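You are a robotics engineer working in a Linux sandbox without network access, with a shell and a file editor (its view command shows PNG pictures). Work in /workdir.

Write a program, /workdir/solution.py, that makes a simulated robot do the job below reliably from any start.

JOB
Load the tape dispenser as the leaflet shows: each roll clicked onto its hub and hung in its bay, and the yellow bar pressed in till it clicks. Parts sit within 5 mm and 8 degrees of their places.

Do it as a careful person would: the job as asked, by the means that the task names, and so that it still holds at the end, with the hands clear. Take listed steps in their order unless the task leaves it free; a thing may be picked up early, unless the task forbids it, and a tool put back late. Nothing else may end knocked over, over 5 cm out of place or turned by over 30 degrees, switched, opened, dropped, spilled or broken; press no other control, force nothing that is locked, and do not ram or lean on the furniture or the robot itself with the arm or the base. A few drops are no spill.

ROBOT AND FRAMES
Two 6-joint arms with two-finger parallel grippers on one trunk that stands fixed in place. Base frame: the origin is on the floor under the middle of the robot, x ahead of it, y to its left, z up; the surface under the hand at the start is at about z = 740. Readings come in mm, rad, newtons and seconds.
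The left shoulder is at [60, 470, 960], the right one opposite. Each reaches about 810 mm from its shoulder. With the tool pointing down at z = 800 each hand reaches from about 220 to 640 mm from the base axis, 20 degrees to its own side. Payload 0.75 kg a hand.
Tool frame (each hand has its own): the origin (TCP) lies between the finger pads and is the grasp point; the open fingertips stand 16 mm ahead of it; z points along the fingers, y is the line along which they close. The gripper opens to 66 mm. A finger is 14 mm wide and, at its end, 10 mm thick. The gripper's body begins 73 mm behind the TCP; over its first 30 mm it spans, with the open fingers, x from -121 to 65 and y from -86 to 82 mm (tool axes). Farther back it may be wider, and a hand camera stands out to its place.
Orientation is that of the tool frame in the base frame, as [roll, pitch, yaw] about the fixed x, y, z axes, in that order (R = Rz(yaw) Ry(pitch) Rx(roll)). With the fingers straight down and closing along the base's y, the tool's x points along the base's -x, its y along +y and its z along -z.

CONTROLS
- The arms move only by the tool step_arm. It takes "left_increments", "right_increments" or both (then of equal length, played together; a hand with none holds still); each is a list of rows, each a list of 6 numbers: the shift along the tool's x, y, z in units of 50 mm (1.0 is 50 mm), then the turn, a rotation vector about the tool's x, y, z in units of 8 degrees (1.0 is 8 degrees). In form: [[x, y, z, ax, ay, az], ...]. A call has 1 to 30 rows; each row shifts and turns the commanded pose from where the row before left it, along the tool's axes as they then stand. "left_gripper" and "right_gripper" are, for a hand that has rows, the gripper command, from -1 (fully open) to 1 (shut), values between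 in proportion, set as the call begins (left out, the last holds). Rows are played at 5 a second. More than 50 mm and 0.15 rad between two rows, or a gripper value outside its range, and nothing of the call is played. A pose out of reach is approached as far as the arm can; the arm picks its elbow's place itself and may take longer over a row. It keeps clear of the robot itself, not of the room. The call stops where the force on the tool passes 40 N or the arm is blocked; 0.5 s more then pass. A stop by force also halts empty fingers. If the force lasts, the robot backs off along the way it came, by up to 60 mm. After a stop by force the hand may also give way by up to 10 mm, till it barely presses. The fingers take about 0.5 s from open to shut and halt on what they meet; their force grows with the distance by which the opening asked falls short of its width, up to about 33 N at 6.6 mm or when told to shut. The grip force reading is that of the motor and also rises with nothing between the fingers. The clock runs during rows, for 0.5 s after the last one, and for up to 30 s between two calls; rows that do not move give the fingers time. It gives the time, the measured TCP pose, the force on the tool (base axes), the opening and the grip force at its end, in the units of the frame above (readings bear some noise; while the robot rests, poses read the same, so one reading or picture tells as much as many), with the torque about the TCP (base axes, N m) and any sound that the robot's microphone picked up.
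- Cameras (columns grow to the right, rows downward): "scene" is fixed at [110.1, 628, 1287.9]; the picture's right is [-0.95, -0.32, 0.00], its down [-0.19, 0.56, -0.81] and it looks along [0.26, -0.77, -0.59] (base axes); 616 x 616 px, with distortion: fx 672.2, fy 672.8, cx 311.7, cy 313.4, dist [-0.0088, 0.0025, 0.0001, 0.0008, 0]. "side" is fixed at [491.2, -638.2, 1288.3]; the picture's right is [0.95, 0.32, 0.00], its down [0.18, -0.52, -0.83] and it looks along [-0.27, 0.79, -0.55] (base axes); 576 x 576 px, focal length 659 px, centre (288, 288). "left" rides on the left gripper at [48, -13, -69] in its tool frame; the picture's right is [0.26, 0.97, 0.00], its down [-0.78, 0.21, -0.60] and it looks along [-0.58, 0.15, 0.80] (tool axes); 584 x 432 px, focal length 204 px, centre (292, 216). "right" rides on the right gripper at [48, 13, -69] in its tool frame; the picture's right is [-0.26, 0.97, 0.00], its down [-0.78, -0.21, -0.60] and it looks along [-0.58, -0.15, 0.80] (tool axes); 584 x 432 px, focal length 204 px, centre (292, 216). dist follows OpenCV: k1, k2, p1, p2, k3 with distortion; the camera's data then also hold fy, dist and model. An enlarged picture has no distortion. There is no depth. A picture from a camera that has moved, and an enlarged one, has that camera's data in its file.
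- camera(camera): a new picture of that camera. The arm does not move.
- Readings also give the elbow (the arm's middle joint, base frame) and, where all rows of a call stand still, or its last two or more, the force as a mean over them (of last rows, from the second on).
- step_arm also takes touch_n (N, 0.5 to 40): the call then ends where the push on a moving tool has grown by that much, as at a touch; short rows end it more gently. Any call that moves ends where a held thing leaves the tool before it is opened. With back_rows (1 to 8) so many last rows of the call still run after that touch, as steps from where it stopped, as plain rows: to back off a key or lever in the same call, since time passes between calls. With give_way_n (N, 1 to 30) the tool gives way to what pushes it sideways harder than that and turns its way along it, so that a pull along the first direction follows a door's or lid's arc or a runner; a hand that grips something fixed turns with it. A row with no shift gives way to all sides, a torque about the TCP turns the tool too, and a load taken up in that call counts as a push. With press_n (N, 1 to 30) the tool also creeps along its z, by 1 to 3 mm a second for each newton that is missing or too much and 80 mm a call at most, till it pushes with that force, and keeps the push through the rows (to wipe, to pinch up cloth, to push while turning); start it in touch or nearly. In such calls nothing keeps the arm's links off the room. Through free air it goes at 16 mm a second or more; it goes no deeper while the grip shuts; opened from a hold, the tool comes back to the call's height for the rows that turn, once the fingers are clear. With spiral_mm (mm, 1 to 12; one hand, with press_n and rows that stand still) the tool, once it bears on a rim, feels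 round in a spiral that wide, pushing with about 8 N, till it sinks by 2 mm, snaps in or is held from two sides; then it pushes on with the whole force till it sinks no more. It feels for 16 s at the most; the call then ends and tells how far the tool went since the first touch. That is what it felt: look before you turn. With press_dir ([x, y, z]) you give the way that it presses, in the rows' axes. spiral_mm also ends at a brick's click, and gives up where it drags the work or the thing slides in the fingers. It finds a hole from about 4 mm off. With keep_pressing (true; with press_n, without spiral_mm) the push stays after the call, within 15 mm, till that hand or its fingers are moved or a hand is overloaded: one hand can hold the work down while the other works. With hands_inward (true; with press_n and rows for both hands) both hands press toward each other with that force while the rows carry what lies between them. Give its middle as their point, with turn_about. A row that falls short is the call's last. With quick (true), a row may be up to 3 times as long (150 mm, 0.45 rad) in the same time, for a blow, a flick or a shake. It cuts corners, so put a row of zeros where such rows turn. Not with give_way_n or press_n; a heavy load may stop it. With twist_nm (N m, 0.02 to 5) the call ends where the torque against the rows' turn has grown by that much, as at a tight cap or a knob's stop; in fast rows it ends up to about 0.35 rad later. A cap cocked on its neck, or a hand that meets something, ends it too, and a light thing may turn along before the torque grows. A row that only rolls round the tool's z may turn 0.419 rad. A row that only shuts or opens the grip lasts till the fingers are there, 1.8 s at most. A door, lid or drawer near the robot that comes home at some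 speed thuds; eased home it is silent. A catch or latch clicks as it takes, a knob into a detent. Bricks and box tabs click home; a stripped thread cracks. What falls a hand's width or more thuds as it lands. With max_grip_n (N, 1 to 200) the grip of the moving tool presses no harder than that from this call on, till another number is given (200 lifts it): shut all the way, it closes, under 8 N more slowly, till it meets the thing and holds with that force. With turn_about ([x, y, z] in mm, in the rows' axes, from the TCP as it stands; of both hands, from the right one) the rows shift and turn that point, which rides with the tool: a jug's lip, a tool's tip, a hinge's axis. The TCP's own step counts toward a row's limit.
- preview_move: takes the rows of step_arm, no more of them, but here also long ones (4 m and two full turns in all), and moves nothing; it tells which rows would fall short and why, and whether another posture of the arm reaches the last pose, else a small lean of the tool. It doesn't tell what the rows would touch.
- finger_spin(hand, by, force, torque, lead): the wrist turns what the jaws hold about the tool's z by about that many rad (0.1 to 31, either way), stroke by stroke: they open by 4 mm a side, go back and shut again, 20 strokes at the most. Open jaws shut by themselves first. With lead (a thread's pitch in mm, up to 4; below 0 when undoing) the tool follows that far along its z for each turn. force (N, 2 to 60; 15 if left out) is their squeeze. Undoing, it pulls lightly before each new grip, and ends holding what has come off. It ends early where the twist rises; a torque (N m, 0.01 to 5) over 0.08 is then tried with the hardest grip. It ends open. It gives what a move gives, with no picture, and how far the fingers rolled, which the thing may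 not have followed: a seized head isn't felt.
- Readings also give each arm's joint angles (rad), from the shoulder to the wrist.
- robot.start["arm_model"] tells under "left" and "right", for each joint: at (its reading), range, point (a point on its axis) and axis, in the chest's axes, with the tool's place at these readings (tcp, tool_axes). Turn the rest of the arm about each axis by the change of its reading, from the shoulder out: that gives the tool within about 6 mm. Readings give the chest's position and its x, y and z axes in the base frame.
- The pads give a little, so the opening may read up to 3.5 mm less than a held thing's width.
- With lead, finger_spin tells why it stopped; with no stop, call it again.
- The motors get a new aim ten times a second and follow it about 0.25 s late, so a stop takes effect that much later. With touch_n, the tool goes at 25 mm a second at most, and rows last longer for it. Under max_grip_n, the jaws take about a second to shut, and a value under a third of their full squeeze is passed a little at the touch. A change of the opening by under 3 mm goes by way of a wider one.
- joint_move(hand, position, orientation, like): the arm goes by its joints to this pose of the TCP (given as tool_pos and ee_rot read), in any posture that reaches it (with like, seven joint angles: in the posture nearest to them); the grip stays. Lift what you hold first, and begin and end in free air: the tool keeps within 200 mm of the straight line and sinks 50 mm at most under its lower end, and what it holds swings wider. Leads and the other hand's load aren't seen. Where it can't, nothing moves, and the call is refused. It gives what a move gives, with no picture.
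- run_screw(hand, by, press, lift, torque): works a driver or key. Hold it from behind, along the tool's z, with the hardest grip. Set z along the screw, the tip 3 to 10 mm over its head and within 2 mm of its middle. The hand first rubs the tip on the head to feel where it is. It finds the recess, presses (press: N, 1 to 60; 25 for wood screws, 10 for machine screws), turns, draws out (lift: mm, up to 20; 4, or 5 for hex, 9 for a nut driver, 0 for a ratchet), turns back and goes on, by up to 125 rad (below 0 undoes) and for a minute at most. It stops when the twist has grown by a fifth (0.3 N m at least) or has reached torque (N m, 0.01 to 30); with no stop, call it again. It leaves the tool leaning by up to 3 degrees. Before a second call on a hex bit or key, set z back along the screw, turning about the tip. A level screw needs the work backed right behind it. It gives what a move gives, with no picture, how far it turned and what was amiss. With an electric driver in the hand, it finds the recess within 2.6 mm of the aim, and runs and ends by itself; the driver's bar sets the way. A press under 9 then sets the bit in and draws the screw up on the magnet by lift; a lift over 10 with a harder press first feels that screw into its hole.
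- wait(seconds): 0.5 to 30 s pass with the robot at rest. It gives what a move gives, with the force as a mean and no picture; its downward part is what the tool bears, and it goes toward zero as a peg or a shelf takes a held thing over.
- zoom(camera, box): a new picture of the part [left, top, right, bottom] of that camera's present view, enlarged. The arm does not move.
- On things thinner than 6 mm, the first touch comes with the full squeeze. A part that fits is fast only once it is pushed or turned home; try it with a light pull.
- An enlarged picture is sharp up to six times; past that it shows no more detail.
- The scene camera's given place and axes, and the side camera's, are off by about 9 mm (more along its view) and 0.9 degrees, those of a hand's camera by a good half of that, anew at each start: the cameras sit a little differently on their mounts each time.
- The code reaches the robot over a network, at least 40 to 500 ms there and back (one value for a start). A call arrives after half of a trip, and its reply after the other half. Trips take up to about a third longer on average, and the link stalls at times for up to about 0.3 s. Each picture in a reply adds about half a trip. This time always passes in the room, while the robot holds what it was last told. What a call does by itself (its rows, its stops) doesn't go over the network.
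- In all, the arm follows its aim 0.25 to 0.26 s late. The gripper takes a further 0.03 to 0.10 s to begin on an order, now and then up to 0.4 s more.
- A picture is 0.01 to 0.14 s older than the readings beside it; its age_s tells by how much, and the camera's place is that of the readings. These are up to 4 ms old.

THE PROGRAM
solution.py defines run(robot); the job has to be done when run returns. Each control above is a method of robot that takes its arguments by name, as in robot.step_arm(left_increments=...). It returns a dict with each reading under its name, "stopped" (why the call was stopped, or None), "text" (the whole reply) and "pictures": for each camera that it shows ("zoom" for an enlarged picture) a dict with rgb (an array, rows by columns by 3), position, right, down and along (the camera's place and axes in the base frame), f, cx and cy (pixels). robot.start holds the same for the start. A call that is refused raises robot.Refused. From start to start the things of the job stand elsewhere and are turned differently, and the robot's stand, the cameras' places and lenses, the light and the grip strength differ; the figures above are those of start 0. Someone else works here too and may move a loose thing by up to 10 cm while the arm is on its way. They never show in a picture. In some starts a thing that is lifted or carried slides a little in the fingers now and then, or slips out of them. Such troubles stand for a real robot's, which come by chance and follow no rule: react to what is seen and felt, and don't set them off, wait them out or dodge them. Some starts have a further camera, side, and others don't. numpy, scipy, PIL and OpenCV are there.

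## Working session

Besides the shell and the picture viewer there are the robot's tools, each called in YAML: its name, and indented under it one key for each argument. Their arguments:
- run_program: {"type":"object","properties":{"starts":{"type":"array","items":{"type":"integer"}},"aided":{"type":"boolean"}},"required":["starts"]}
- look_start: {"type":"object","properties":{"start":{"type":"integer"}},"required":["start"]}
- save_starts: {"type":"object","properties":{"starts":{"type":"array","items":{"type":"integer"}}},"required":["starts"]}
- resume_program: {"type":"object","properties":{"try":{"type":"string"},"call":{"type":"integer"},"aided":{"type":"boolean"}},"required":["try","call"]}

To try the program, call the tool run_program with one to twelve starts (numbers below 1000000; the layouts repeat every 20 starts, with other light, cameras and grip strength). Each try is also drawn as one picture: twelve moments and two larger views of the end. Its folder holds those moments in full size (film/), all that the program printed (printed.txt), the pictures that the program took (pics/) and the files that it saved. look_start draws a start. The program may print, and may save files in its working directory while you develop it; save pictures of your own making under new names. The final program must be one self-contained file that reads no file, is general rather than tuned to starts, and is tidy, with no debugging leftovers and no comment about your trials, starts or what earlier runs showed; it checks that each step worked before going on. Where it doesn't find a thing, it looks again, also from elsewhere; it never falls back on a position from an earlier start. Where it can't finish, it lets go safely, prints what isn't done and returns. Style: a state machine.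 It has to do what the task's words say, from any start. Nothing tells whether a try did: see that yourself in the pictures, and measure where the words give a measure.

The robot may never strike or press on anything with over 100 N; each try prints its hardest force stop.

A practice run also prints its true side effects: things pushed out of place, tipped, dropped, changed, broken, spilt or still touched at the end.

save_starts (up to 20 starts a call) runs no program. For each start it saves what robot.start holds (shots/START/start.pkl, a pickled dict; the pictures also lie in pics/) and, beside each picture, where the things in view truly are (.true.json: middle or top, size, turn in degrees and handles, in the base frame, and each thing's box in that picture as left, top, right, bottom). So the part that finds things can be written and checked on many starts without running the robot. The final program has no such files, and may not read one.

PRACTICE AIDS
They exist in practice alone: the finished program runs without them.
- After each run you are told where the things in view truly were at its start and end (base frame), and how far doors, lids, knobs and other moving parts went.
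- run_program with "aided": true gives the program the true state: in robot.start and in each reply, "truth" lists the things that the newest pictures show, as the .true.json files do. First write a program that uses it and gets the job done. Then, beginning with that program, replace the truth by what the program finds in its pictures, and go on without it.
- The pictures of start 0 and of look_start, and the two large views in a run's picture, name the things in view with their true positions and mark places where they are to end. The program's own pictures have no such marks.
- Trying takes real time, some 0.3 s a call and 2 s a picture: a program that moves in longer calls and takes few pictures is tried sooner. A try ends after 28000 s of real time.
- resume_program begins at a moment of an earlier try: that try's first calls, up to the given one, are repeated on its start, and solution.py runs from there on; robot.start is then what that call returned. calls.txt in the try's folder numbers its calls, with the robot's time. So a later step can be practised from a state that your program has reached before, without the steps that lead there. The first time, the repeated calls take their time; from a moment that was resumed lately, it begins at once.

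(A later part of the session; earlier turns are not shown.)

```bash
cd /workdir && wc -l src/*.py && cat src/10_geometry.py src/20_shapes.py
```

```text
   89 src/10_geometry.py
  172 src/20_shapes.py
  225 src/30_vision.py
  221 src/40_arm.py
  119 src/50_eyes.py
  244 src/60_motion.py
  124 src/70_plans.py
  475 src/80_job.py
    2 src/90_run.py
 1671 total
"""Load the tape dispenser: press the bar in, click each roll onto its hub and hang it in its bay.

The hand cameras fit known shapes to their pictures. A Kalman filter turns these fits into the
places of the parts and the errors of the arms, and a state machine (class Job) does the work.
Lengths are in mm and angles in rad. A pose is a 4 x 4 matrix; a twist is a shift and a rotation vector.
"""
import copy
import itertools
import math

import cv2
import numpy as np
from scipy.spatial.distance import cdist

TABLE = 740.0
UP = np.array([0.0, 0.0, 1.0])
DOWN = np.diag([-1.0, 1.0, -1.0, 1.0])
RANDOM = np.random.default_rng(0)


# ---------------------------------------------------------------- poses

def move(x=0.0, y=0.0, z=0.0):
    pose = np.eye(4)
    pose[:3, 3] = x, y, z
    return pose


def turn(axis, angle):
    i, j = (axis + 1) % 3, (axis + 2) % 3
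    pose = np.eye(4)
    pose[i, i] = pose[j, j] = math.cos(angle)
    pose[j, i] = math.sin(angle)
    pose[i, j] = -pose[j, i]
    return pose


def inv(pose):
    back = np.eye(4)
    back[:3, :3] = pose[:3, :3].T
    back[:3, 3] = -pose[:3, 3] @ pose[:3, :3]
    return back


def carry(pose, points):
    return np.asarray(points, float) @ pose[:3, :3].T + pose[:3, 3]


def from_twist(twist):
    pose = move(*twist[:3])
    pose[:3, :3] = cv2.Rodrigues(np.array(twist[3:], float))[0]
    return pose


def to_twist(pose):
    spin = np.array([pose[2, 1] - pose[1, 2], pose[0, 2] - pose[2, 0], pose[1, 0] - pose[0, 1]]) / 2
    sine = math.sqrt(spin @ spin)
    angle = math.atan2(sine, (pose[0, 0] + pose[1, 1] + pose[2, 2] - 1) / 2)
    return np.concatenate([pose[:3, 3], spin * (angle / sine if sine > 1e-12 else 1.0)])


def from_angles(position, angles):
    return move(*position) @ turn(2, angles[2]) @ turn(1, angles[1]) @ turn(0, angles[0])


def to_angles(pose):
    return [math.atan2(pose[2, 1], pose[2, 2]), math.atan2(-pose[2, 0], math.hypot(pose[0, 0], pose[1, 0])),
            math.atan2(pose[1, 0], pose[0, 0])]


def norm(vectors):
    return np.sqrt(np.square(vectors).sum(-1))


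def angle_between(a, b):
    return math.atan2(norm(np.cross(a, b)), np.dot(a, b))


def aligned(pose, axis, direction):
    """The pose, turned about its origin by the least that lays one of its axes along a direction."""
    spin = np.cross(pose[:3, axis], direction)
    spin *= angle_between(pose[:3, axis], direction) / max(norm(spin), 1e-12)
    return pose @ from_twist([0, 0, 0, *(spin @ pose[:3, :3])])


def degrees(*angles):
    return [math.radians(angle) for angle in angles]


# ---------------------------------------------------------------- shapes

# Colours as (log red/green, log blue/green, log brightness) relative to the mat: mean and spread.
SLATE = (0.10, 0.19, -0.45), (0.07, 0.09, 0.7)
BLUE = (-0.27, 0.66, -0.1), (0.25, 0.22, 0.8)
RED = (1.2, 0.02, -0.3), (0.4, 0.15, 0.8)
WHITE = (0.2, 0.14, 0.7), (0.08, 0.08, 0.42)
KRAFT = (0.43, -0.25, 0.0), (0.1, 0.13, 0.7)
YELLOW = (0.37, -0.8, -0.1), (0.13, 0.42, 0.8)
BLACK = (0.19, 0.12, -1.3), (0.12, 0.12, 0.75)

POST_TOP, POST_Y, PEG_X, PEG_LENGTH = 63.5, -64.0, 40.0, 10.0
WALL_TOP, SEAT_Y, SEAT_Z = 90.0, 18.0, 72.0
STAND_TOP, FLANGE_LOW, FLANGE_HIGH = 25.0, 15.0, 16.0
BORE, CORE, AXLE = 38.0, 39.9, 6.0
BAR_HEIGHT, BAR_WIDTH = 26.0, 18.0
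FINGERTIP, PAD_X = 16.0, 3.3


def loft(rings, caps=True):
    """Corners and faces of the solid that joins a row of rings, each running counter-clockwise."""
    n, count = len(rings[0]), len(rings)
    faces = [[r * n + i, r * n + (i + 1) % n, (r + 1) * n + (i + 1) % n, (r + 1) * n + i]
             for r in range(count - 1) for i in range(n)]
    if caps:
        faces += [list(range(n))[::-1], list(range((count - 1) * n, count * n))]
    return [corner for ring in rings for corner in ring], faces


def circle(r, z, count=48):
    return [(r * math.cos(a), r * math.sin(a), z) for a in np.arange(count) * 2 * math.pi / count]


def lathe(profile, caps=True):
    return loft([circle(r, z) for r, z in profile], caps)


def rectangle(x0, x1, y0, y1, z):
    return [(x0, y0, z), (x1, y0, z), (x1, y1, z), (x0, y1, z)]


def rounded_box(x, y, z0, z1, r):
    def ring(inset, z):
        return [(sx * (x - r) + (r - inset) * math.cos(a + k * math.pi / 2),
                 sy * (y - r) + (r - inset) * math.sin(a + k * math.pi / 2), z)
                for k, (sx, sy) in enumerate([(1, 1), (-1, 1), (-1, -1), (1, -1)]) for a in degrees(0, 30, 60, 90)]
    arc = [(0.98 * r * (1 - math.sin(a)), r * (1 - math.cos(a))) for a in degrees(0, 22.5, 45, 67.5, 90)]
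    return loft([ring(inset, z0 + rise) for inset, rise in arc] + [ring(inset, z1 - rise) for inset, rise in arc[::-1]])


def face_normal(ring):
    normal = np.cross(ring, np.roll(ring, -1, 0)).sum(0)
    return normal / (norm(normal) + 1e-12)


class Shape:
    """A mesh with the edges that a camera can see, and boxes and tubes that bound it."""

    def __init__(self, solids, colours=(), marks=(), boxes=(), tubes=()):
        self.colours, self.boxes, self.tubes, self.aloft = tuple(colours), list(boxes), list(tubes), False
        corners, faces = [], []
        for solid_corners, solid_faces in solids:
            faces += [[i + len(corners) for i in face] for face in solid_faces]
            corners += solid_corners
        beside, triangles, normals = {}, [], []
        for face in faces:
            normal = face_normal([corners[i] for i in face])
            for pair in zip(face, face[1:] + face[:1]):
                beside.setdefault(tuple(sorted(pair)), []).append(normal)
            triangles += [(face[0], b, c) for b, c in zip(face[1:], face[2:])]
            normals += [normal] * (len(face) - 2)
        for mark in marks:
            normal = face_normal(mark)
            for i in range(len(mark)):
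                beside[len(corners) + i, len(corners) + (i + 1) % len(mark)] = [normal]
            corners += mark
        self.corners, self.triangles, self.normals = np.array(corners, float), np.array(triangles), np.array(normals)
        self.edges = np.array(list(beside))
        self.sides = np.array([(pair[0], pair[-1]) for pair in beside.values()])
        self.sharp = np.array([len(pair) == 1 or pair[0] @ pair[1] < 0.9 for pair in beside.values()])
        self.middle = (self.corners.min(0) + self.corners.max(0)) / 2
        self.radius = norm(self.corners - self.middle).max()
        self.hull = np.array([point for low, high in boxes
                              for point in itertools.product(np.linspace(low[0], high[0], 7), *zip(low[1:], high[1:]))]
                             + [point for _, r, *levels in tubes for z in levels for point in circle(r, z, 6 + int(r / 3))])

    def held(self):
        """The same shape up in the air, where it may be in any light and before any background."""
        twin = copy.copy(self)
        twin.colours, twin.aloft = tuple((mean, (1.4 * spread[0], 1.4 * spread[1], 1.5)) for mean, spread in self.colours), True
        return twin

    def hides(self, pose, points):
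        """Which of these points, in a camera's frame, lie behind the shape at this pose."""
        corners, normals = carry(pose, self.corners), self.normals @ pose[:3, :3].T
        offsets = (normals * corners[self.triangles[:, 0]]).sum(1)
        front = offsets < 0
        a, b, c = corners[self.triangles[front].T]
        s0, s1, s2 = (points @ np.cross(u, v).T < 0 for u, v in ((a, b), (b, c), (c, a)))
        winding = (s0 & s1 & s2).astype(np.int8) - ~(s0 | s1 | s2)
        return (winding * (points @ normals[front].T - offsets[front] < -0.7)).sum(1) > 0

    def distance(self, points):
        """Signed distance of points, in the shape's frame, from its boxes and tubes."""
        gaps = [np.maximum(low - points, points - high) for low, high in np.array(self.boxes, float)]
        r, z = norm(points[:, :2]), points[:, 2]
        gaps += [np.stack([np.maximum(r0 - r, r - r1), np.maximum(z0 - z, z - z1)], 1) for r0, r1, z0, z1 in self.tubes]
        return np.min([norm(np.maximum(gap, 0)) + np.minimum(gap.max(1), 0) for gap in gaps], 0)


def dispenser_shape():
    """Origin under the base; the bar's post lies toward -y and the bays side by side along x."""
    half = [(50, 16), (22, WALL_TOP), (13.5, WALL_TOP), (6.6, 79), (6.6, 69), (3, 66)]
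    wall = [(SEAT_Y + y, z) for y, z in half] + [(SEAT_Y - y, z) for y, z in half[::-1]]
    solids = [rounded_box(66, 80, 0, 16, 4.7), loft([rectangle(-58, 58, -75, -53, z) for z in (16, POST_TOP)])]
    boxes = [((-66, -80, 0), (66, 80, 16)), ((-58, -75, 0), (58, -53, POST_TOP))]
    for x in (-55.75, -17.25, 5.25, 55.75):
        solids.append(loft([[(x + side, y, z) for y, z in wall] for side in (-4, 4)]))
    for y, z in ((23, WALL_TOP), (31, 75), (40, 55), (48, 33)):
        boxes.append(((-60, SEAT_Y - y, 0), (60, SEAT_Y + y, z)))
    sockets = [rectangle(x - 6.8, x + 6.8, POST_Y - 6.8, POST_Y + 6.8, POST_TOP) for x in (-PEG_X, PEG_X)]
    return Shape(solids, [SLATE], sockets, boxes)


def bar_shape():
    """Origin between the feet of the pegs, x along the bar."""
    pegs = [loft([rectangle(x - 5, x + 5, -5, 5, z) for z in (0, PEG_LENGTH)]) for x in (-PEG_X, PEG_X)]
    return Shape([rounded_box(58, BAR_WIDTH / 2, PEG_LENGTH, BAR_HEIGHT, 2)] + pegs, [YELLOW],
                 [rectangle(-55.4, 55.4, -7, 7, BAR_HEIGHT)], [((-58, -9, 0), (58, 9, BAR_HEIGHT))])


def roll_shape(radius, width, colour):
    ring = lathe([(BORE, 0), (radius, 0), (radius, width), (BORE, width), (BORE, 0)], caps=False)
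    return Shape([ring], [colour], [circle(CORE, width), circle(CORE, 0)[::-1]], tubes=[(BORE, radius, 0, width)])


def hub_shape(width, colours, radius=None):
    """Origin at the axle's end on the flange side; with a radius, the hub bears its roll."""
    top = FLANGE_HIGH + width
    outside = [(42.5, FLANGE_LOW), (42.5, FLANGE_HIGH), (37.4, FLANGE_HIGH)]
    if radius:
        outside[2:] = [(radius, FLANGE_HIGH), (radius, top), (BORE, top), (BORE, top - 3)]
    profile = [(AXLE, 0), (AXLE, FLANGE_LOW), *outside, (37.4, top - 3), (34, top + 1), (31, top + 1), (31, top - 1),
               (AXLE, top - 1), (AXLE, top + 14.5), (AXLE - 0.5, top + 15.5), (AXLE - 1.5, top + 16)]
    tubes = [(-99, radius or 42.5, FLANGE_LOW, top + 1), (-99, AXLE, 0, top + 16)]
    return Shape([lathe(profile)], colours, [circle(CORE, top)] if radius else [], tubes=tubes)


def finger_pair(rings, opening):
    return [loft([[(x, side * (opening / 2 + y), z) for x, y, z in ring[::side]] for ring in rings]) for side in (1, -1)]


def fingers_shape(opening):
    """The blades of the two fingers in the tool frame; only their outlines count."""
    rings = [[(-17.1, 4.1, -28), (17.7, 2.5, -28), (16.5, 21.6, -28), (-17.1, 18, -28)],
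             rectangle(-1.8, 8.3, 0, 0.5, FINGERTIP)]
    shape = Shape(finger_pair(rings, opening), [BLACK])
    keep = shape.corners[shape.edges, 2].max(1) > 0
    shape.edges, shape.sides, shape.sharp = shape.edges[keep], shape.sides[keep], np.zeros(keep.sum(), bool)
    return shape


def hand_shape(opening):
    """A little more than the fingers and the gripper's body: all that may be in the way of a view."""
    rings = [rectangle(-26, 22, 8, 25, -75), rectangle(-30, 27, 6, 24, -56), rectangle(-31, 30, 4.5, 23, -44),
             rectangle(-26, 29, 3.2, 22, -34), rectangle(-20, 19, 2, 21, -26), rectangle(-3, 9.5, -0.8, 2, 17)]
    solids = finger_pair(rings, opening)
    solids.append(loft([rectangle(-33, 33, -77, 77, z) for z in (-135, -73)]))
    solids.append(loft([rectangle(-115, -30, -25, 25, z) for z in (-140, -88)]))
    return Shape(solids)
```

```bash
cd /workdir && cat src/30_vision.py src/40_arm.py
```

```text
# ---------------------------------------------------------------- fitting shapes to pictures

MAT = np.array([83.0, 102.0, 89.5])
NOISE = RANDOM.normal(size=(6000, 6))


def log_colour(rgb):
    """Log red/green, log blue/green and log brightness."""
    return np.log(rgb + 8) @ np.float32([[1, 0, 1 / 3], [-1, -1, 1 / 3], [0, 1, 1 / 3]])


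def colour_gains(picture):
    """Factors that give the mat its own colour; the black fingers give the first guess of the camera's cast."""
    rgb = cv2.blur(np.asarray(picture['rgb'], np.float32), (3, 3)).reshape(-1, 3)
    low, high = np.percentile(rgb.sum(1), (8, 22))
    black = rgb[(rgb.sum(1) >= low) & (rgb.sum(1) <= high)].mean(0) + 1
    gains = (black.mean() / black) ** 0.9
    for _ in range(4):
        is_mat = norm((log_colour(rgb * gains) - log_colour(MAT)) / (0.1, 0.1, 0.8)) < 1
        if is_mat.mean() > 0.015:
            gains = MAT / np.median(rgb[is_mat], 0)
    return gains


class View:
    """One picture, with the maps of colour and of edges that the fits read."""

    def __init__(self, picture, gains):
        self.f, self.centre, self.gains = picture['f'], np.array([picture['cx'], picture['cy']]) - 0.5, gains
        self.rgb = cv2.GaussianBlur(np.float32(picture['rgb'] * gains), (0, 0), 0.7)
        self.size = np.array(self.rgb.shape[1::-1])
        self.colour = log_colour(self.rgb) - log_colour(MAT)
        self.colour[np.median(picture['rgb'], 2) > 248] = WHITE[0]
        self.maps = {}

    def project(self, points):
        return points[..., :2] / np.maximum(points[..., 2:], 1.0) * self.f + self.centre

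    def likeness(self, colours):
        """For each pixel, how well it matches one of these colours, from 0 to 1."""
        if colours not in self.maps:
            misfit = np.min([norm((self.colour - mean) / spread) for mean, spread in colours], 0)
            self.maps[colours] = (1 / (1 + (misfit / 1.3) ** 6)).astype(np.float32)
        return self.maps[colours]

    def ridges(self, blur):
        """For eight directions, how clearly an edge runs across that direction near each pixel."""
        if blur not in self.maps:
            smooth = cv2.GaussianBlur(self.rgb, (0, 0), 1.0)
            smooth_x, smooth_y = (cv2.Sobel(smooth, -1, *order) / 8 for order in ((1, 0), (0, 1)))
            xx, xy, yy = ((a * b).sum(2) / (smooth.mean(2) + 30) ** 2
                          for a, b in ((smooth_x, smooth_x), (smooth_x, smooth_y), (smooth_y, smooth_y)))
            layers = []
            for k in range(8):
                c, s = math.cos(k * math.pi / 8), math.sin(k * math.pi / 8)
                across = np.maximum(c * c * xx + 2 * c * s * xy + s * s * yy, 0)
                layer = across / (xx + yy + 0.05 ** 2)
                layers.append(cv2.GaussianBlur(layer ** 3, (0, 0), blur))
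            self.maps[blur] = np.array(layers)
        return self.maps[blur]

    def nearest_edges(self, pixels, normals, reach):
        """How far along its normal each pixel is from an edge, and how sure that is."""
        steps = np.arange(-3 * reach - 3, 3 * reach + 3.1, 0.5)
        along = normals[:, ::-1] * [-1, 1]
        lines = (pixels[:, None] + steps[:, None] * normals[:, None]).astype(np.float32)
        profile = np.mean([cv2.remap(self.rgb, lines + np.float32(k * along[:, None]), None, cv2.INTER_LINEAR,
                                     borderMode=cv2.BORDER_REPLICATE) for k in (-1.5, 0, 1.5)], 0)
        slope = norm(profile[:, 2:] - profile[:, :-2])
        before, here, after = slope[:, :-2], slope[:, 1:-1], slope[:, 2:]
        offset = steps[2:-2] + np.clip(0.25 * (after - before) / np.maximum(2 * here - after - before, 1e-6), -0.25, 0.25)
        contrast = (here / (profile[:, 2:-2].mean(2) + 30)) ** 2
        weight = ((here >= before) & (here > after)) * contrast / (contrast + 0.09 ** 2)
        weight *= np.exp(-0.5 * (offset / reach) ** 2) * (0.2 + here / (here.max(1, keepdims=True) + 1e-9))
        total = weight.sum(1)
        return (weight * offset).sum(1) / (total + 1e-9), total / (total + 0.15)


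class Outline:
    """Points on the visible edges of a shape, at a pose in the camera's frame."""

    def __init__(self, view, shape, pose, blockers, count):
        self.view, self.shape = view, shape
        start, end = shape.corners[shape.edges.T]
        front = ((shape.sides * (start - inv(pose)[:3, 3])[:, None]).sum(2) < 0).T
        depth = np.minimum(carry(pose, start)[:, 2], carry(pose, end)[:, 2])
        shown = ((front[0] != front[1]) | (front[0] & shape.sharp)) & (depth > 5)
        start, way = start[shown], (end - start)[shown]
        lengths = norm(view.project(carry(pose, start + way)) - view.project(carry(pose, start))).clip(1e-6, 600)
        ends = np.cumsum(lengths)
        marks = np.arange(1.5, lengths.sum(), max(3.0, lengths.sum() / count))
        edge = np.searchsorted(ends, marks)
        points, way = start[edge] + way[edge] * (1 - (ends[edge] - marks) / lengths[edge])[:, None], way[edge]
        seen = carry(pose, points)
        own = ~shape.hides(pose, seen)
        pixels = view.project(seen)
        free = own & (pixels > 3).all(1) & (pixels < view.size - 4).all(1)
        for other, other_pose in blockers:
            free[free] = ~other.hides(other_pose, seen[free])
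        self.points, self.way, self.share = points[free], way[free], free.sum() / max(own.sum(), 1)
        self.pixels, self.normals, self.slopes = self.linearise(pose)
        self.beside = [side * 2.5 * self.normals for side in (1, -1)]
        rays = [np.c_[(self.pixels + step - view.centre) / view.f, np.ones(len(step))] for step in self.beside]
        self.inside = [shape.hides(pose, 3000 * ray) for ray in rays]

    def linearise(self, pose):
        """Pixels, edge normals, and how a twist of the shape moves each pixel along its normal."""
        seen = carry(pose, self.points)
        pixels = self.view.project(seen)
        along = self.view.project(carry(pose, self.points + 1e-3 * self.way)) - pixels
        normals = along[:, ::-1] * [-1, 1] / (norm(along)[:, None] + 1e-12)
        pull = np.c_[normals * self.view.f, -(normals * (pixels - self.view.centre)).sum(1)] / seen[:, 2:] @ pose[:3, :3]
        return pixels, normals, np.c_[pull, np.cross(self.points, pull)]

    def scores(self, pose, twists, blur):
        """How well edges and colours agree with the picture after each of these twists."""
        view = self.view
        spin = twists[:, None, 3:]
        swing = np.cross(spin, self.points)
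        pixels = view.project(carry(pose, self.points + twists[:, None, :3] + swing + np.cross(spin, swing) / 2))

        def index(at):
            at = np.clip(np.rint(at), 0, view.size - 1).astype(int)
            return at[..., 1], at[..., 0]
        direction = np.rint(np.arctan2(self.normals[:, 1], self.normals[:, 0]) * 8 / math.pi).astype(int) % 8
        edges = view.ridges(blur)[(direction, *index(pixels))].mean(1)
        likeness = cv2.GaussianBlur(view.likeness(self.shape.colours), (0, 0), blur / 2)
        found, inside = np.hstack([likeness[index(pixels + step)] for step in self.beside]), np.hstack(self.inside)
        around = 0.25 if self.shape.aloft else (found @ ~inside) / max((~inside).sum(), 1)
        return edges, (found @ inside) / max(inside.sum(), 1) - around


class Fit:
    """A shape's pose in the camera's frame, refined from a guess, with its covariance and quality."""

    # How many points of the outline are used, and how many pixels each round of refinement reaches.
    WIDE, NEAR = (240, ((7, 5, 4), (3, 2, 1.5, 1.2, 1))), (240, ((3, 3, 2), (2, 1.5, 1.2, 1)))
    FINE = 900, ((2, 1.5, 1.2), (1, 1, 1))

    def __init__(self, view, shape, pose, expected, covariance, blockers, stages=FINE):
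        self.pose, self.quality, self.share, self.good, self.sure = pose, 0.0, 0.0, False, False
        prior = np.linalg.inv(covariance)
        for reaches in stages[1]:
            outline = Outline(view, shape, self.pose, blockers, stages[0])
            if len(outline.points) < 20:
                return
            for reach in reaches:
                pixels, normals, slopes = outline.linearise(self.pose)
                offsets, weights = view.nearest_edges(pixels, normals, reach)
                weighted = slopes.T * weights / (1.2 * reach) ** 2
                information, pull = weighted @ slopes, weighted @ offsets
                step = np.linalg.solve(information + prior, pull + prior @ to_twist(inv(self.pose) @ expected))
                self.pose = self.pose @ from_twist(step)
        self.covariance = np.linalg.inv(information + np.diag([1e-4] * 3 + [1.0] * 3))
        self.measured = self.covariance @ (pull - information @ step)
        self.share, self.edge, self.slopes = outline.share, weights.mean(), slopes
        self.colour = outline.scores(self.pose, np.zeros((1, 6)), 1.0)[1][0]
        self.quality = self.edge + 0.3 * self.colour
        coloured = self.colour > (0.12 if shape.aloft or {YELLOW, KRAFT} & set(shape.colours) else 0.3)
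        self.good = self.edge > (0.5 if coloured else 0.62)
        self.sure = coloured and self.edge > 0.5 and self.quality > 0.78


def likely_poses(view, shape, pose, covariance, blockers, tries, keep):
    """The best distinct poses among random draws round a pose, each with its score."""
    outline = Outline(view, shape, pose, blockers, 300)
    if len(outline.points) < 15:
        return []
    root = np.linalg.cholesky(covariance)
    spread = math.sqrt(((outline.slopes @ root) ** 2).sum(1).mean())
    blur = 1.0 if spread < 4 else 2.0 if spread < 12 else 4.0
    twists = NOISE[:tries] * np.linspace(0, 1, tries)[:, None] ** 0.2 * 1.5 @ root.T
    edges, colours = outline.scores(pose, twists, blur)
    scores, best = edges + 0.5 * colours, []
    for _ in range(keep):
        top = twists[scores.argmax()]
        scores[norm((twists - top) @ outline.slopes.T) < 1.5 * blur * math.sqrt(len(outline.points))] = -9
        for size in (0.3, 0.15, 0.08):
            near = top + np.vstack([np.zeros(6), NOISE[:min(tries // 15, 150)] @ root.T * size])
            edges, colours = outline.scores(pose, near, max(1.0, blur / 2))
            top = near[(edges + 0.5 * colours).argmax()]
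        best.append(((edges + 0.5 * colours).max(), pose @ from_twist(top)))
    return best


def best_fit(view, shape, expected, covariance, blockers):
    """Refine the likeliest guesses, then hop about the best, as it may have locked onto a neighbouring edge."""
    def refined(pose, stages):
        return Fit(view, shape, pose, expected, covariance, blockers, stages)
    tries, keep = (1500, 3) if covariance[:3, :3].trace() < 60 else (6000, 6)
    guesses = [expected] + [pose for _, pose in likely_poses(view, shape, expected, covariance, blockers, tries, keep)]
    best = max((refined(pose, stages) for pose in guesses for stages in (Fit.NEAR, Fit.WIDE)), key=lambda fit: fit.quality)
    idle = 0
    while best.quality > 0 and idle < 10:
        spread = np.linalg.inv(best.slopes.T @ best.slopes / (9 * len(best.slopes)) + np.linalg.inv(covariance))
        fit = refined(best.pose @ from_twist(np.linalg.cholesky(spread) @ RANDOM.normal(size=6)), Fit.NEAR if idle % 3 else Fit.WIDE)
        idle = 0 if fit.quality > best.quality + 0.02 else idle + 1
        best = fit if fit.quality > best.quality else best
    return refined(best.pose, Fit.FINE)


def colour_peaks(view, camera, shape, rest, yaws, count):
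    """Places on the table whose colours look like the shape lying in its resting pose."""
    cell, corner = 3.0, np.array([190.0, -450.0])
    corners = carry(rest, shape.corners)
    x, y = np.meshgrid(corner[0] + cell * np.arange(170), corner[1] + cell * np.arange(320))
    level = TABLE + 0.7 * corners[:, 2].max() + 0.3 * corners[:, 2].min() if len(shape.boxes) < 2 else TABLE + 30
    pixels = view.project(carry(inv(camera), np.dstack([x, y, np.full(x.shape, level)])))
    plan = cv2.remap(view.likeness(shape.colours), pixels.astype(np.float32), None, cv2.INTER_LINEAR)
    half, layers = int(shape.radius / cell) + 8, []
    for yaw in yaws:
        inside = np.zeros((2 * half + 1,) * 2, np.uint8)
        for triangle in (carry(turn(2, yaw), corners)[shape.triangles, :2] / cell + half).round().astype(np.int32):
            cv2.fillConvexPoly(inside, triangle, 1)
        around = cv2.dilate(inside, np.ones((13, 13), np.uint8)) - cv2.dilate(inside, np.ones((5, 5), np.uint8))
        layers.append(cv2.filter2D(plan, -1, np.float32(inside / inside.sum() - around / around.sum())))
    response, peaks = np.max(layers, 0), []
    for _ in range(count):
        peak = np.unravel_index(response.argmax(), response.shape)
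        if response[peak] > max(0.03, 0.3 * np.max(layers)):
            peaks.append(move(x[peak], y[peak], TABLE) @ turn(2, yaws[np.argmax(layers, 0)[peak]]) @ rest)
        response[np.hypot(x - x[peak], y - y[peak]) < 0.7 * shape.radius] = -1
    return peaks


# ---------------------------------------------------------------- the arms

def camera_pose(picture):
    left, _, right = np.linalg.svd(np.array([picture['right'], picture['down'], picture['along']], float).T)
    pose = move(*picture['position'])
    pose[:3, :3] = left @ right
    return pose


class Arm:
    """One arm as its motors read it. Joint angles are kept unmirrored, the same for both arms."""

    LIMITS = np.array([(-3.05, 3.05), (-1.81, 1.22), (0.04, 3.1), (-3.05, 3.05), (-1.83, 2.19), (-3.05, 3.05)])
    DROOP = np.array([0.0, -0.022, -0.008, 0.0, -0.002, 0.0])
    DROOPS = (-0.003, -0.036, -0.022, -0.007, -0.01, -0.007), (0.003, -0.008, -0.002, 0.007, 0.004, 0.007)
    PLAY = np.array([0.0045, 0.014, 0.006, 0.003, 0.0015, 0.002])
    STIFFNESS = np.array([50, 265, 227, 20, 60, 15])
    AXES = (2, 1, 1, 0, 1, 0)
    UPPER, FORE, HAND = (59.55, 0.0, 300.0), 300.0, 199.7
    LINKS = (move(), move(), move(*UPPER) @ turn(1, -math.pi / 2), move(FORE), move(), move())
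    FLANGE = move(HAND) @ turn(1, math.pi / 2)
    REACH = norm(UPPER) + FORE

    def __init__(self, side, start):
        self.side, self.outward = side, 1 if side == 'left' else -1
        self.signs = np.array([-self.outward, 1, 1, -self.outward, 1, -self.outward])
        self.shoulder = np.add(start['chest position'], start['arm_model'][side]['point'][1]).round()
        self.read(start)
        self.mount = inv(self.pose(self.q)) @ camera_pose(start['pictures'][side])
        self.droop, self.play, self.aim, self.looked_from = self.DROOP, self.PLAY, self.q + self.DROOP, self.q
        self.whole, self.calibrated, self.placed = None, False, False
        self.load, self.hold, self.asked, self.way_out = None, 0.0, self.opening, None

    def read(self, reply):
        """Take in a reply; the reading of the tool's pose sharpens the coarser joint readings."""
        q = np.delete(reply[self.side + '_joint angles'], 2) * self.signs
        weights = np.array([7, 7, 7, 1200, 1200, 1200])
        slopes = self.slopes(self.pose, q) * weights[:, None]
        error = self.gap(self.pose(q), from_angles(reply[self.side + '_tool_pos'], reply[self.side + '_ee_rot'])) * weights
        self.q = q + np.linalg.solve(slopes.T @ slopes + np.eye(6) * 1200 ** 2, slopes.T @ error)
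        self.opening, self.force = reply[self.side + '_opening'], np.array(reply[self.side + '_force'])

    def has_lost_load(self):
        return self.load is not None and self.opening < self.hold - 6

    def is_propped(self):
        """True if something pushes the tool up by more than the joints' friction can explain."""
        return self.force[2] > 6.5

    @staticmethod
    def gap(pose, goal):
        """Shift and turn from one pose to another, in base axes."""
        return np.concatenate([goal[:3, 3] - pose[:3, 3], to_twist(goal @ inv(pose))[3:]])

    def slopes(self, model, q):
        here = model(q)
        return np.array([self.gap(here, model(q + step)) for step in np.eye(6) * 1e-5]).T / 1e-5

    def frames(self, q):
        frames = [move(*self.shoulder)]
        for link, axis, angle in zip(self.LINKS, self.AXES, q):
            frames.append(frames[-1] @ link @ turn(axis, angle))
        return frames[1:] + [frames[-1] @ self.FLANGE]

    def pose(self, q):
        return self.frames(q)[-1]

    def weight(self, q):
        """Roughly the torque of the arm's own weight on each joint (N m)."""
        frames = self.frames(q)
        masses = [(1, 0.0094, frames[2][:3, 3]), (2, 0.0069, frames[3][:3, 3]), (5, 0.0083, carry(frames[6], (-15, 0, -90)))]
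        torques = np.zeros(6)
        for j, (frame, axis) in enumerate(zip(frames, self.AXES)):
            lever = sum(force * (point - frame[:3, 3]) for last, force, point in masses if j <= last)
            torques[j] = frame[0, axis] * lever[1] - frame[1, axis] * lever[0]
        return torques

    def overreach(self, pose):
        return norm(pose[:3, 3] - self.HAND * pose[:3, 2] - self.shoulder) - self.REACH

    def solve(self, pose):
        """Both sets of joint angles that give this pose; none if it is out of reach."""
        wrist = pose[:3, 3] - self.HAND * pose[:3, 2] - self.shoulder
        span, upper = norm(wrist), norm(self.UPPER)
        if not 10 < span < self.REACH - 0.1:
            return []
        heading, rise = math.atan2(wrist[1], wrist[0]), math.asin(wrist[2] / span)
        at_shoulder = math.acos((upper ** 2 + span ** 2 - self.FORE ** 2) / (2 * upper * span))
        pitch = math.acos((self.FORE ** 2 + span ** 2 - upper ** 2) / (2 * self.FORE * span)) - rise
        shoulder = math.pi / 2 - rise - at_shoulder - math.atan2(self.UPPER[0], self.UPPER[2])
        m = (turn(1, -pitch) @ turn(2, -heading) @ pose)[:3, :3] @ self.FLANGE[:3, :3].T
        return [np.array([heading, shoulder, pitch - shoulder + math.pi / 2, math.atan2(s * m[1, 0], -s * m[2, 0]),
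                          s * math.acos(min(1.0, max(-1.0, m[0, 0]))), math.atan2(s * m[0, 1], s * m[0, 2])])
                for s in (1, -1)]

    def ease(self, q):
        """1 well inside the arm's range, 0 or less at a joint limit, at full stretch or with the wrist straight."""
        upper = norm(self.UPPER)
        bend = q[2] - math.atan2(self.UPPER[0], self.UPPER[2])
        span = math.sqrt(upper ** 2 + self.FORE ** 2 + 2 * upper * self.FORE * math.cos(bend))
        margins = np.minimum(q - self.LIMITS[:, 0], self.LIMITS[:, 1] - q)
        return min(1.0, (margins.min() - 0.05) / 0.25, (self.REACH - 3 - span) / 30, (abs(q[4]) - 0.2) / 0.4)


# ---------------------------------------------------------------- what is known of the world

class Thing:
    """A part: its pose is in the base frame or, while an arm holds it, in that arm's tool frame."""

    def __init__(self, name, shape, rests, yaws=(0.0,), spins=(0.0,)):
        self.name, self.shape, self.rests, self.yaws, self.spins = name, shape, rests, yaws, spins
        self.pose, self.holder = None, None
        self.round = len(yaws) == 1

    def variances(self, spread):
        return (np.array(spread) * [1, 1, 1, 1, 1, 0.01 if self.round else 1]) ** 2


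class World:
    """Kalman filter over the errors of both arms and the poses of the things."""

    BASE, OFFSET, SAG, LOCAL, MOUNT = (slice(6 * k, 6 * k + 6) for k in range(5))
    LOCAL_SPREAD = np.array([1.2, 1.2, 1.2, 0.006, 0.006, 0.006])
    ARM_SPREAD = np.concatenate([(4, 4, 8, 0.01, 0.01, 0.01), [0.025] * 6, (1e-4, 0.002, 0.004, 0.012, 0.012, 0.012),
                                 LOCAL_SPREAD, (4, 4, 8, 0.007, 0.007, 0.007)])
    MIDDLE = move(400, 50, TABLE)

    def __init__(self, arms, things):
        sizes = [30] * len(arms) + [6] * len(things)
        self.at = {owner: np.arange(end - size, end) for owner, size, end in zip(arms + things, sizes, np.cumsum(sizes))}
        self.state = np.zeros(sum(sizes))
        self.covariance = np.diag(np.concatenate([self.ARM_SPREAD] * len(arms) + [np.ones(6 * len(things))]) ** 2)

    def tool(self, arm, q=None, state=None):
        """Where the tool truly is at these joint readings."""
        q = arm.q if q is None else q
        errors = (self.state if state is None else state)[self.at[arm]]
        bent = arm.pose(q + errors[self.OFFSET] + errors[self.SAG] * arm.weight(q))
        return self.MIDDLE @ from_twist(errors[self.BASE]) @ inv(self.MIDDLE) @ bent @ from_twist(errors[self.LOCAL])

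    def mount(self, arm, state=None):
        return arm.mount @ from_twist((self.state if state is None else state)[self.at[arm]][self.MOUNT])

    def camera(self, arm, state=None):
        return self.tool(arm, state=state) @ self.mount(arm, state)

    def pose(self, thing, state=None):
        pose = thing.pose @ from_twist((self.state if state is None else state)[self.at[thing]])
        return pose if thing.holder is None else self.tool(thing.holder, state=state) @ pose

    def in_hand(self, thing):
        return thing.pose @ from_twist(self.state[self.at[thing]])

    def joints(self, arm, goal, near, rounds=3):
        """The joint readings, nearest to those given, at which the tool is truly at the goal."""
        q = near
        for _ in range(rounds):
            options = arm.solve(goal @ inv(self.tool(arm, q)) @ arm.pose(q))
            if not options:
                return None
            q = min(options, key=lambda option: np.abs(option - near).sum())
        return q

    def put(self, thing, pose, spread, holder=None):
        """Start afresh on a thing, from a pose in the base frame."""
        thing.pose, thing.holder = pose if holder is None else inv(self.tool(holder)) @ pose, holder
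        at = self.at[thing]
        self.state[at] = self.covariance[at, :] = self.covariance[:, at] = 0
        self.loosen(thing, spread)

    def loosen(self, thing, spread):
        at = self.at[thing]
        self.covariance[at, at] += thing.variances(spread)

    def drift(self, arm):
        """The part of an arm's error that no model explains changes as the arm moves."""
        kept = math.exp(-norm(arm.q - arm.looked_from) / 2.0 - 0.005)
        at, arm.looked_from = self.at[arm][self.LOCAL], arm.q
        self.state[at] *= kept
        self.covariance[at, :] *= kept
        self.covariance[:, at] *= kept
        self.covariance[at, at] += (1 - kept ** 2) * self.LOCAL_SPREAD ** 2

    def linearise(self, arm, thing, state):
        """The thing's pose in the arm's camera frame, and how it depends on the state."""
        def seen(at_state):
            return inv(self.camera(arm, at_state)) @ self.pose(thing, at_state)
        pose, slopes = seen(state), np.zeros((6, len(state)))
        for i in np.concatenate([self.at[owner] for owner in {arm, thing, thing.holder or arm}]):
            nudged = state.copy()
            nudged[i] += 1e-5
            slopes[:, i] = to_twist(inv(pose) @ seen(nudged)) / 1e-5
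        return pose, slopes

    def expect(self, arm, thing):
        pose, slopes = self.linearise(arm, thing, self.state)
        return pose, slopes @ self.covariance @ slopes.T

    def update(self, arm, thing, fit, gate=math.inf):
        """Take in a fit, unless it disagrees with what is known by more than the gate allows."""
        ray = inv(fit.pose)[:3, 3] - thing.shape.middle
        noise = fit.covariance * 2 + np.diag([0.15] * 3 + [0.002] * 3) ** 2
        noise[:3, :3] += np.outer(ray, ray) * 0.005 ** 2
        state = self.state
        for _ in range(3):
            pose, slopes = self.linearise(arm, thing, state)
            difference = to_twist(inv(pose) @ fit.pose) + fit.measured + slopes @ (state - self.state)
            if thing.round:
                difference[5] = 0
            weight = np.linalg.inv(slopes @ self.covariance @ slopes.T + noise)
            gain = self.covariance @ slopes.T @ weight
            state = self.state + gain @ difference
        self.surprise = difference @ weight @ difference
        if self.surprise > gate:
            return False
        self.state = state
        self.covariance -= gain @ slopes @ self.covariance
        self.covariance = (self.covariance + self.covariance.T) / 2
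        return True
```

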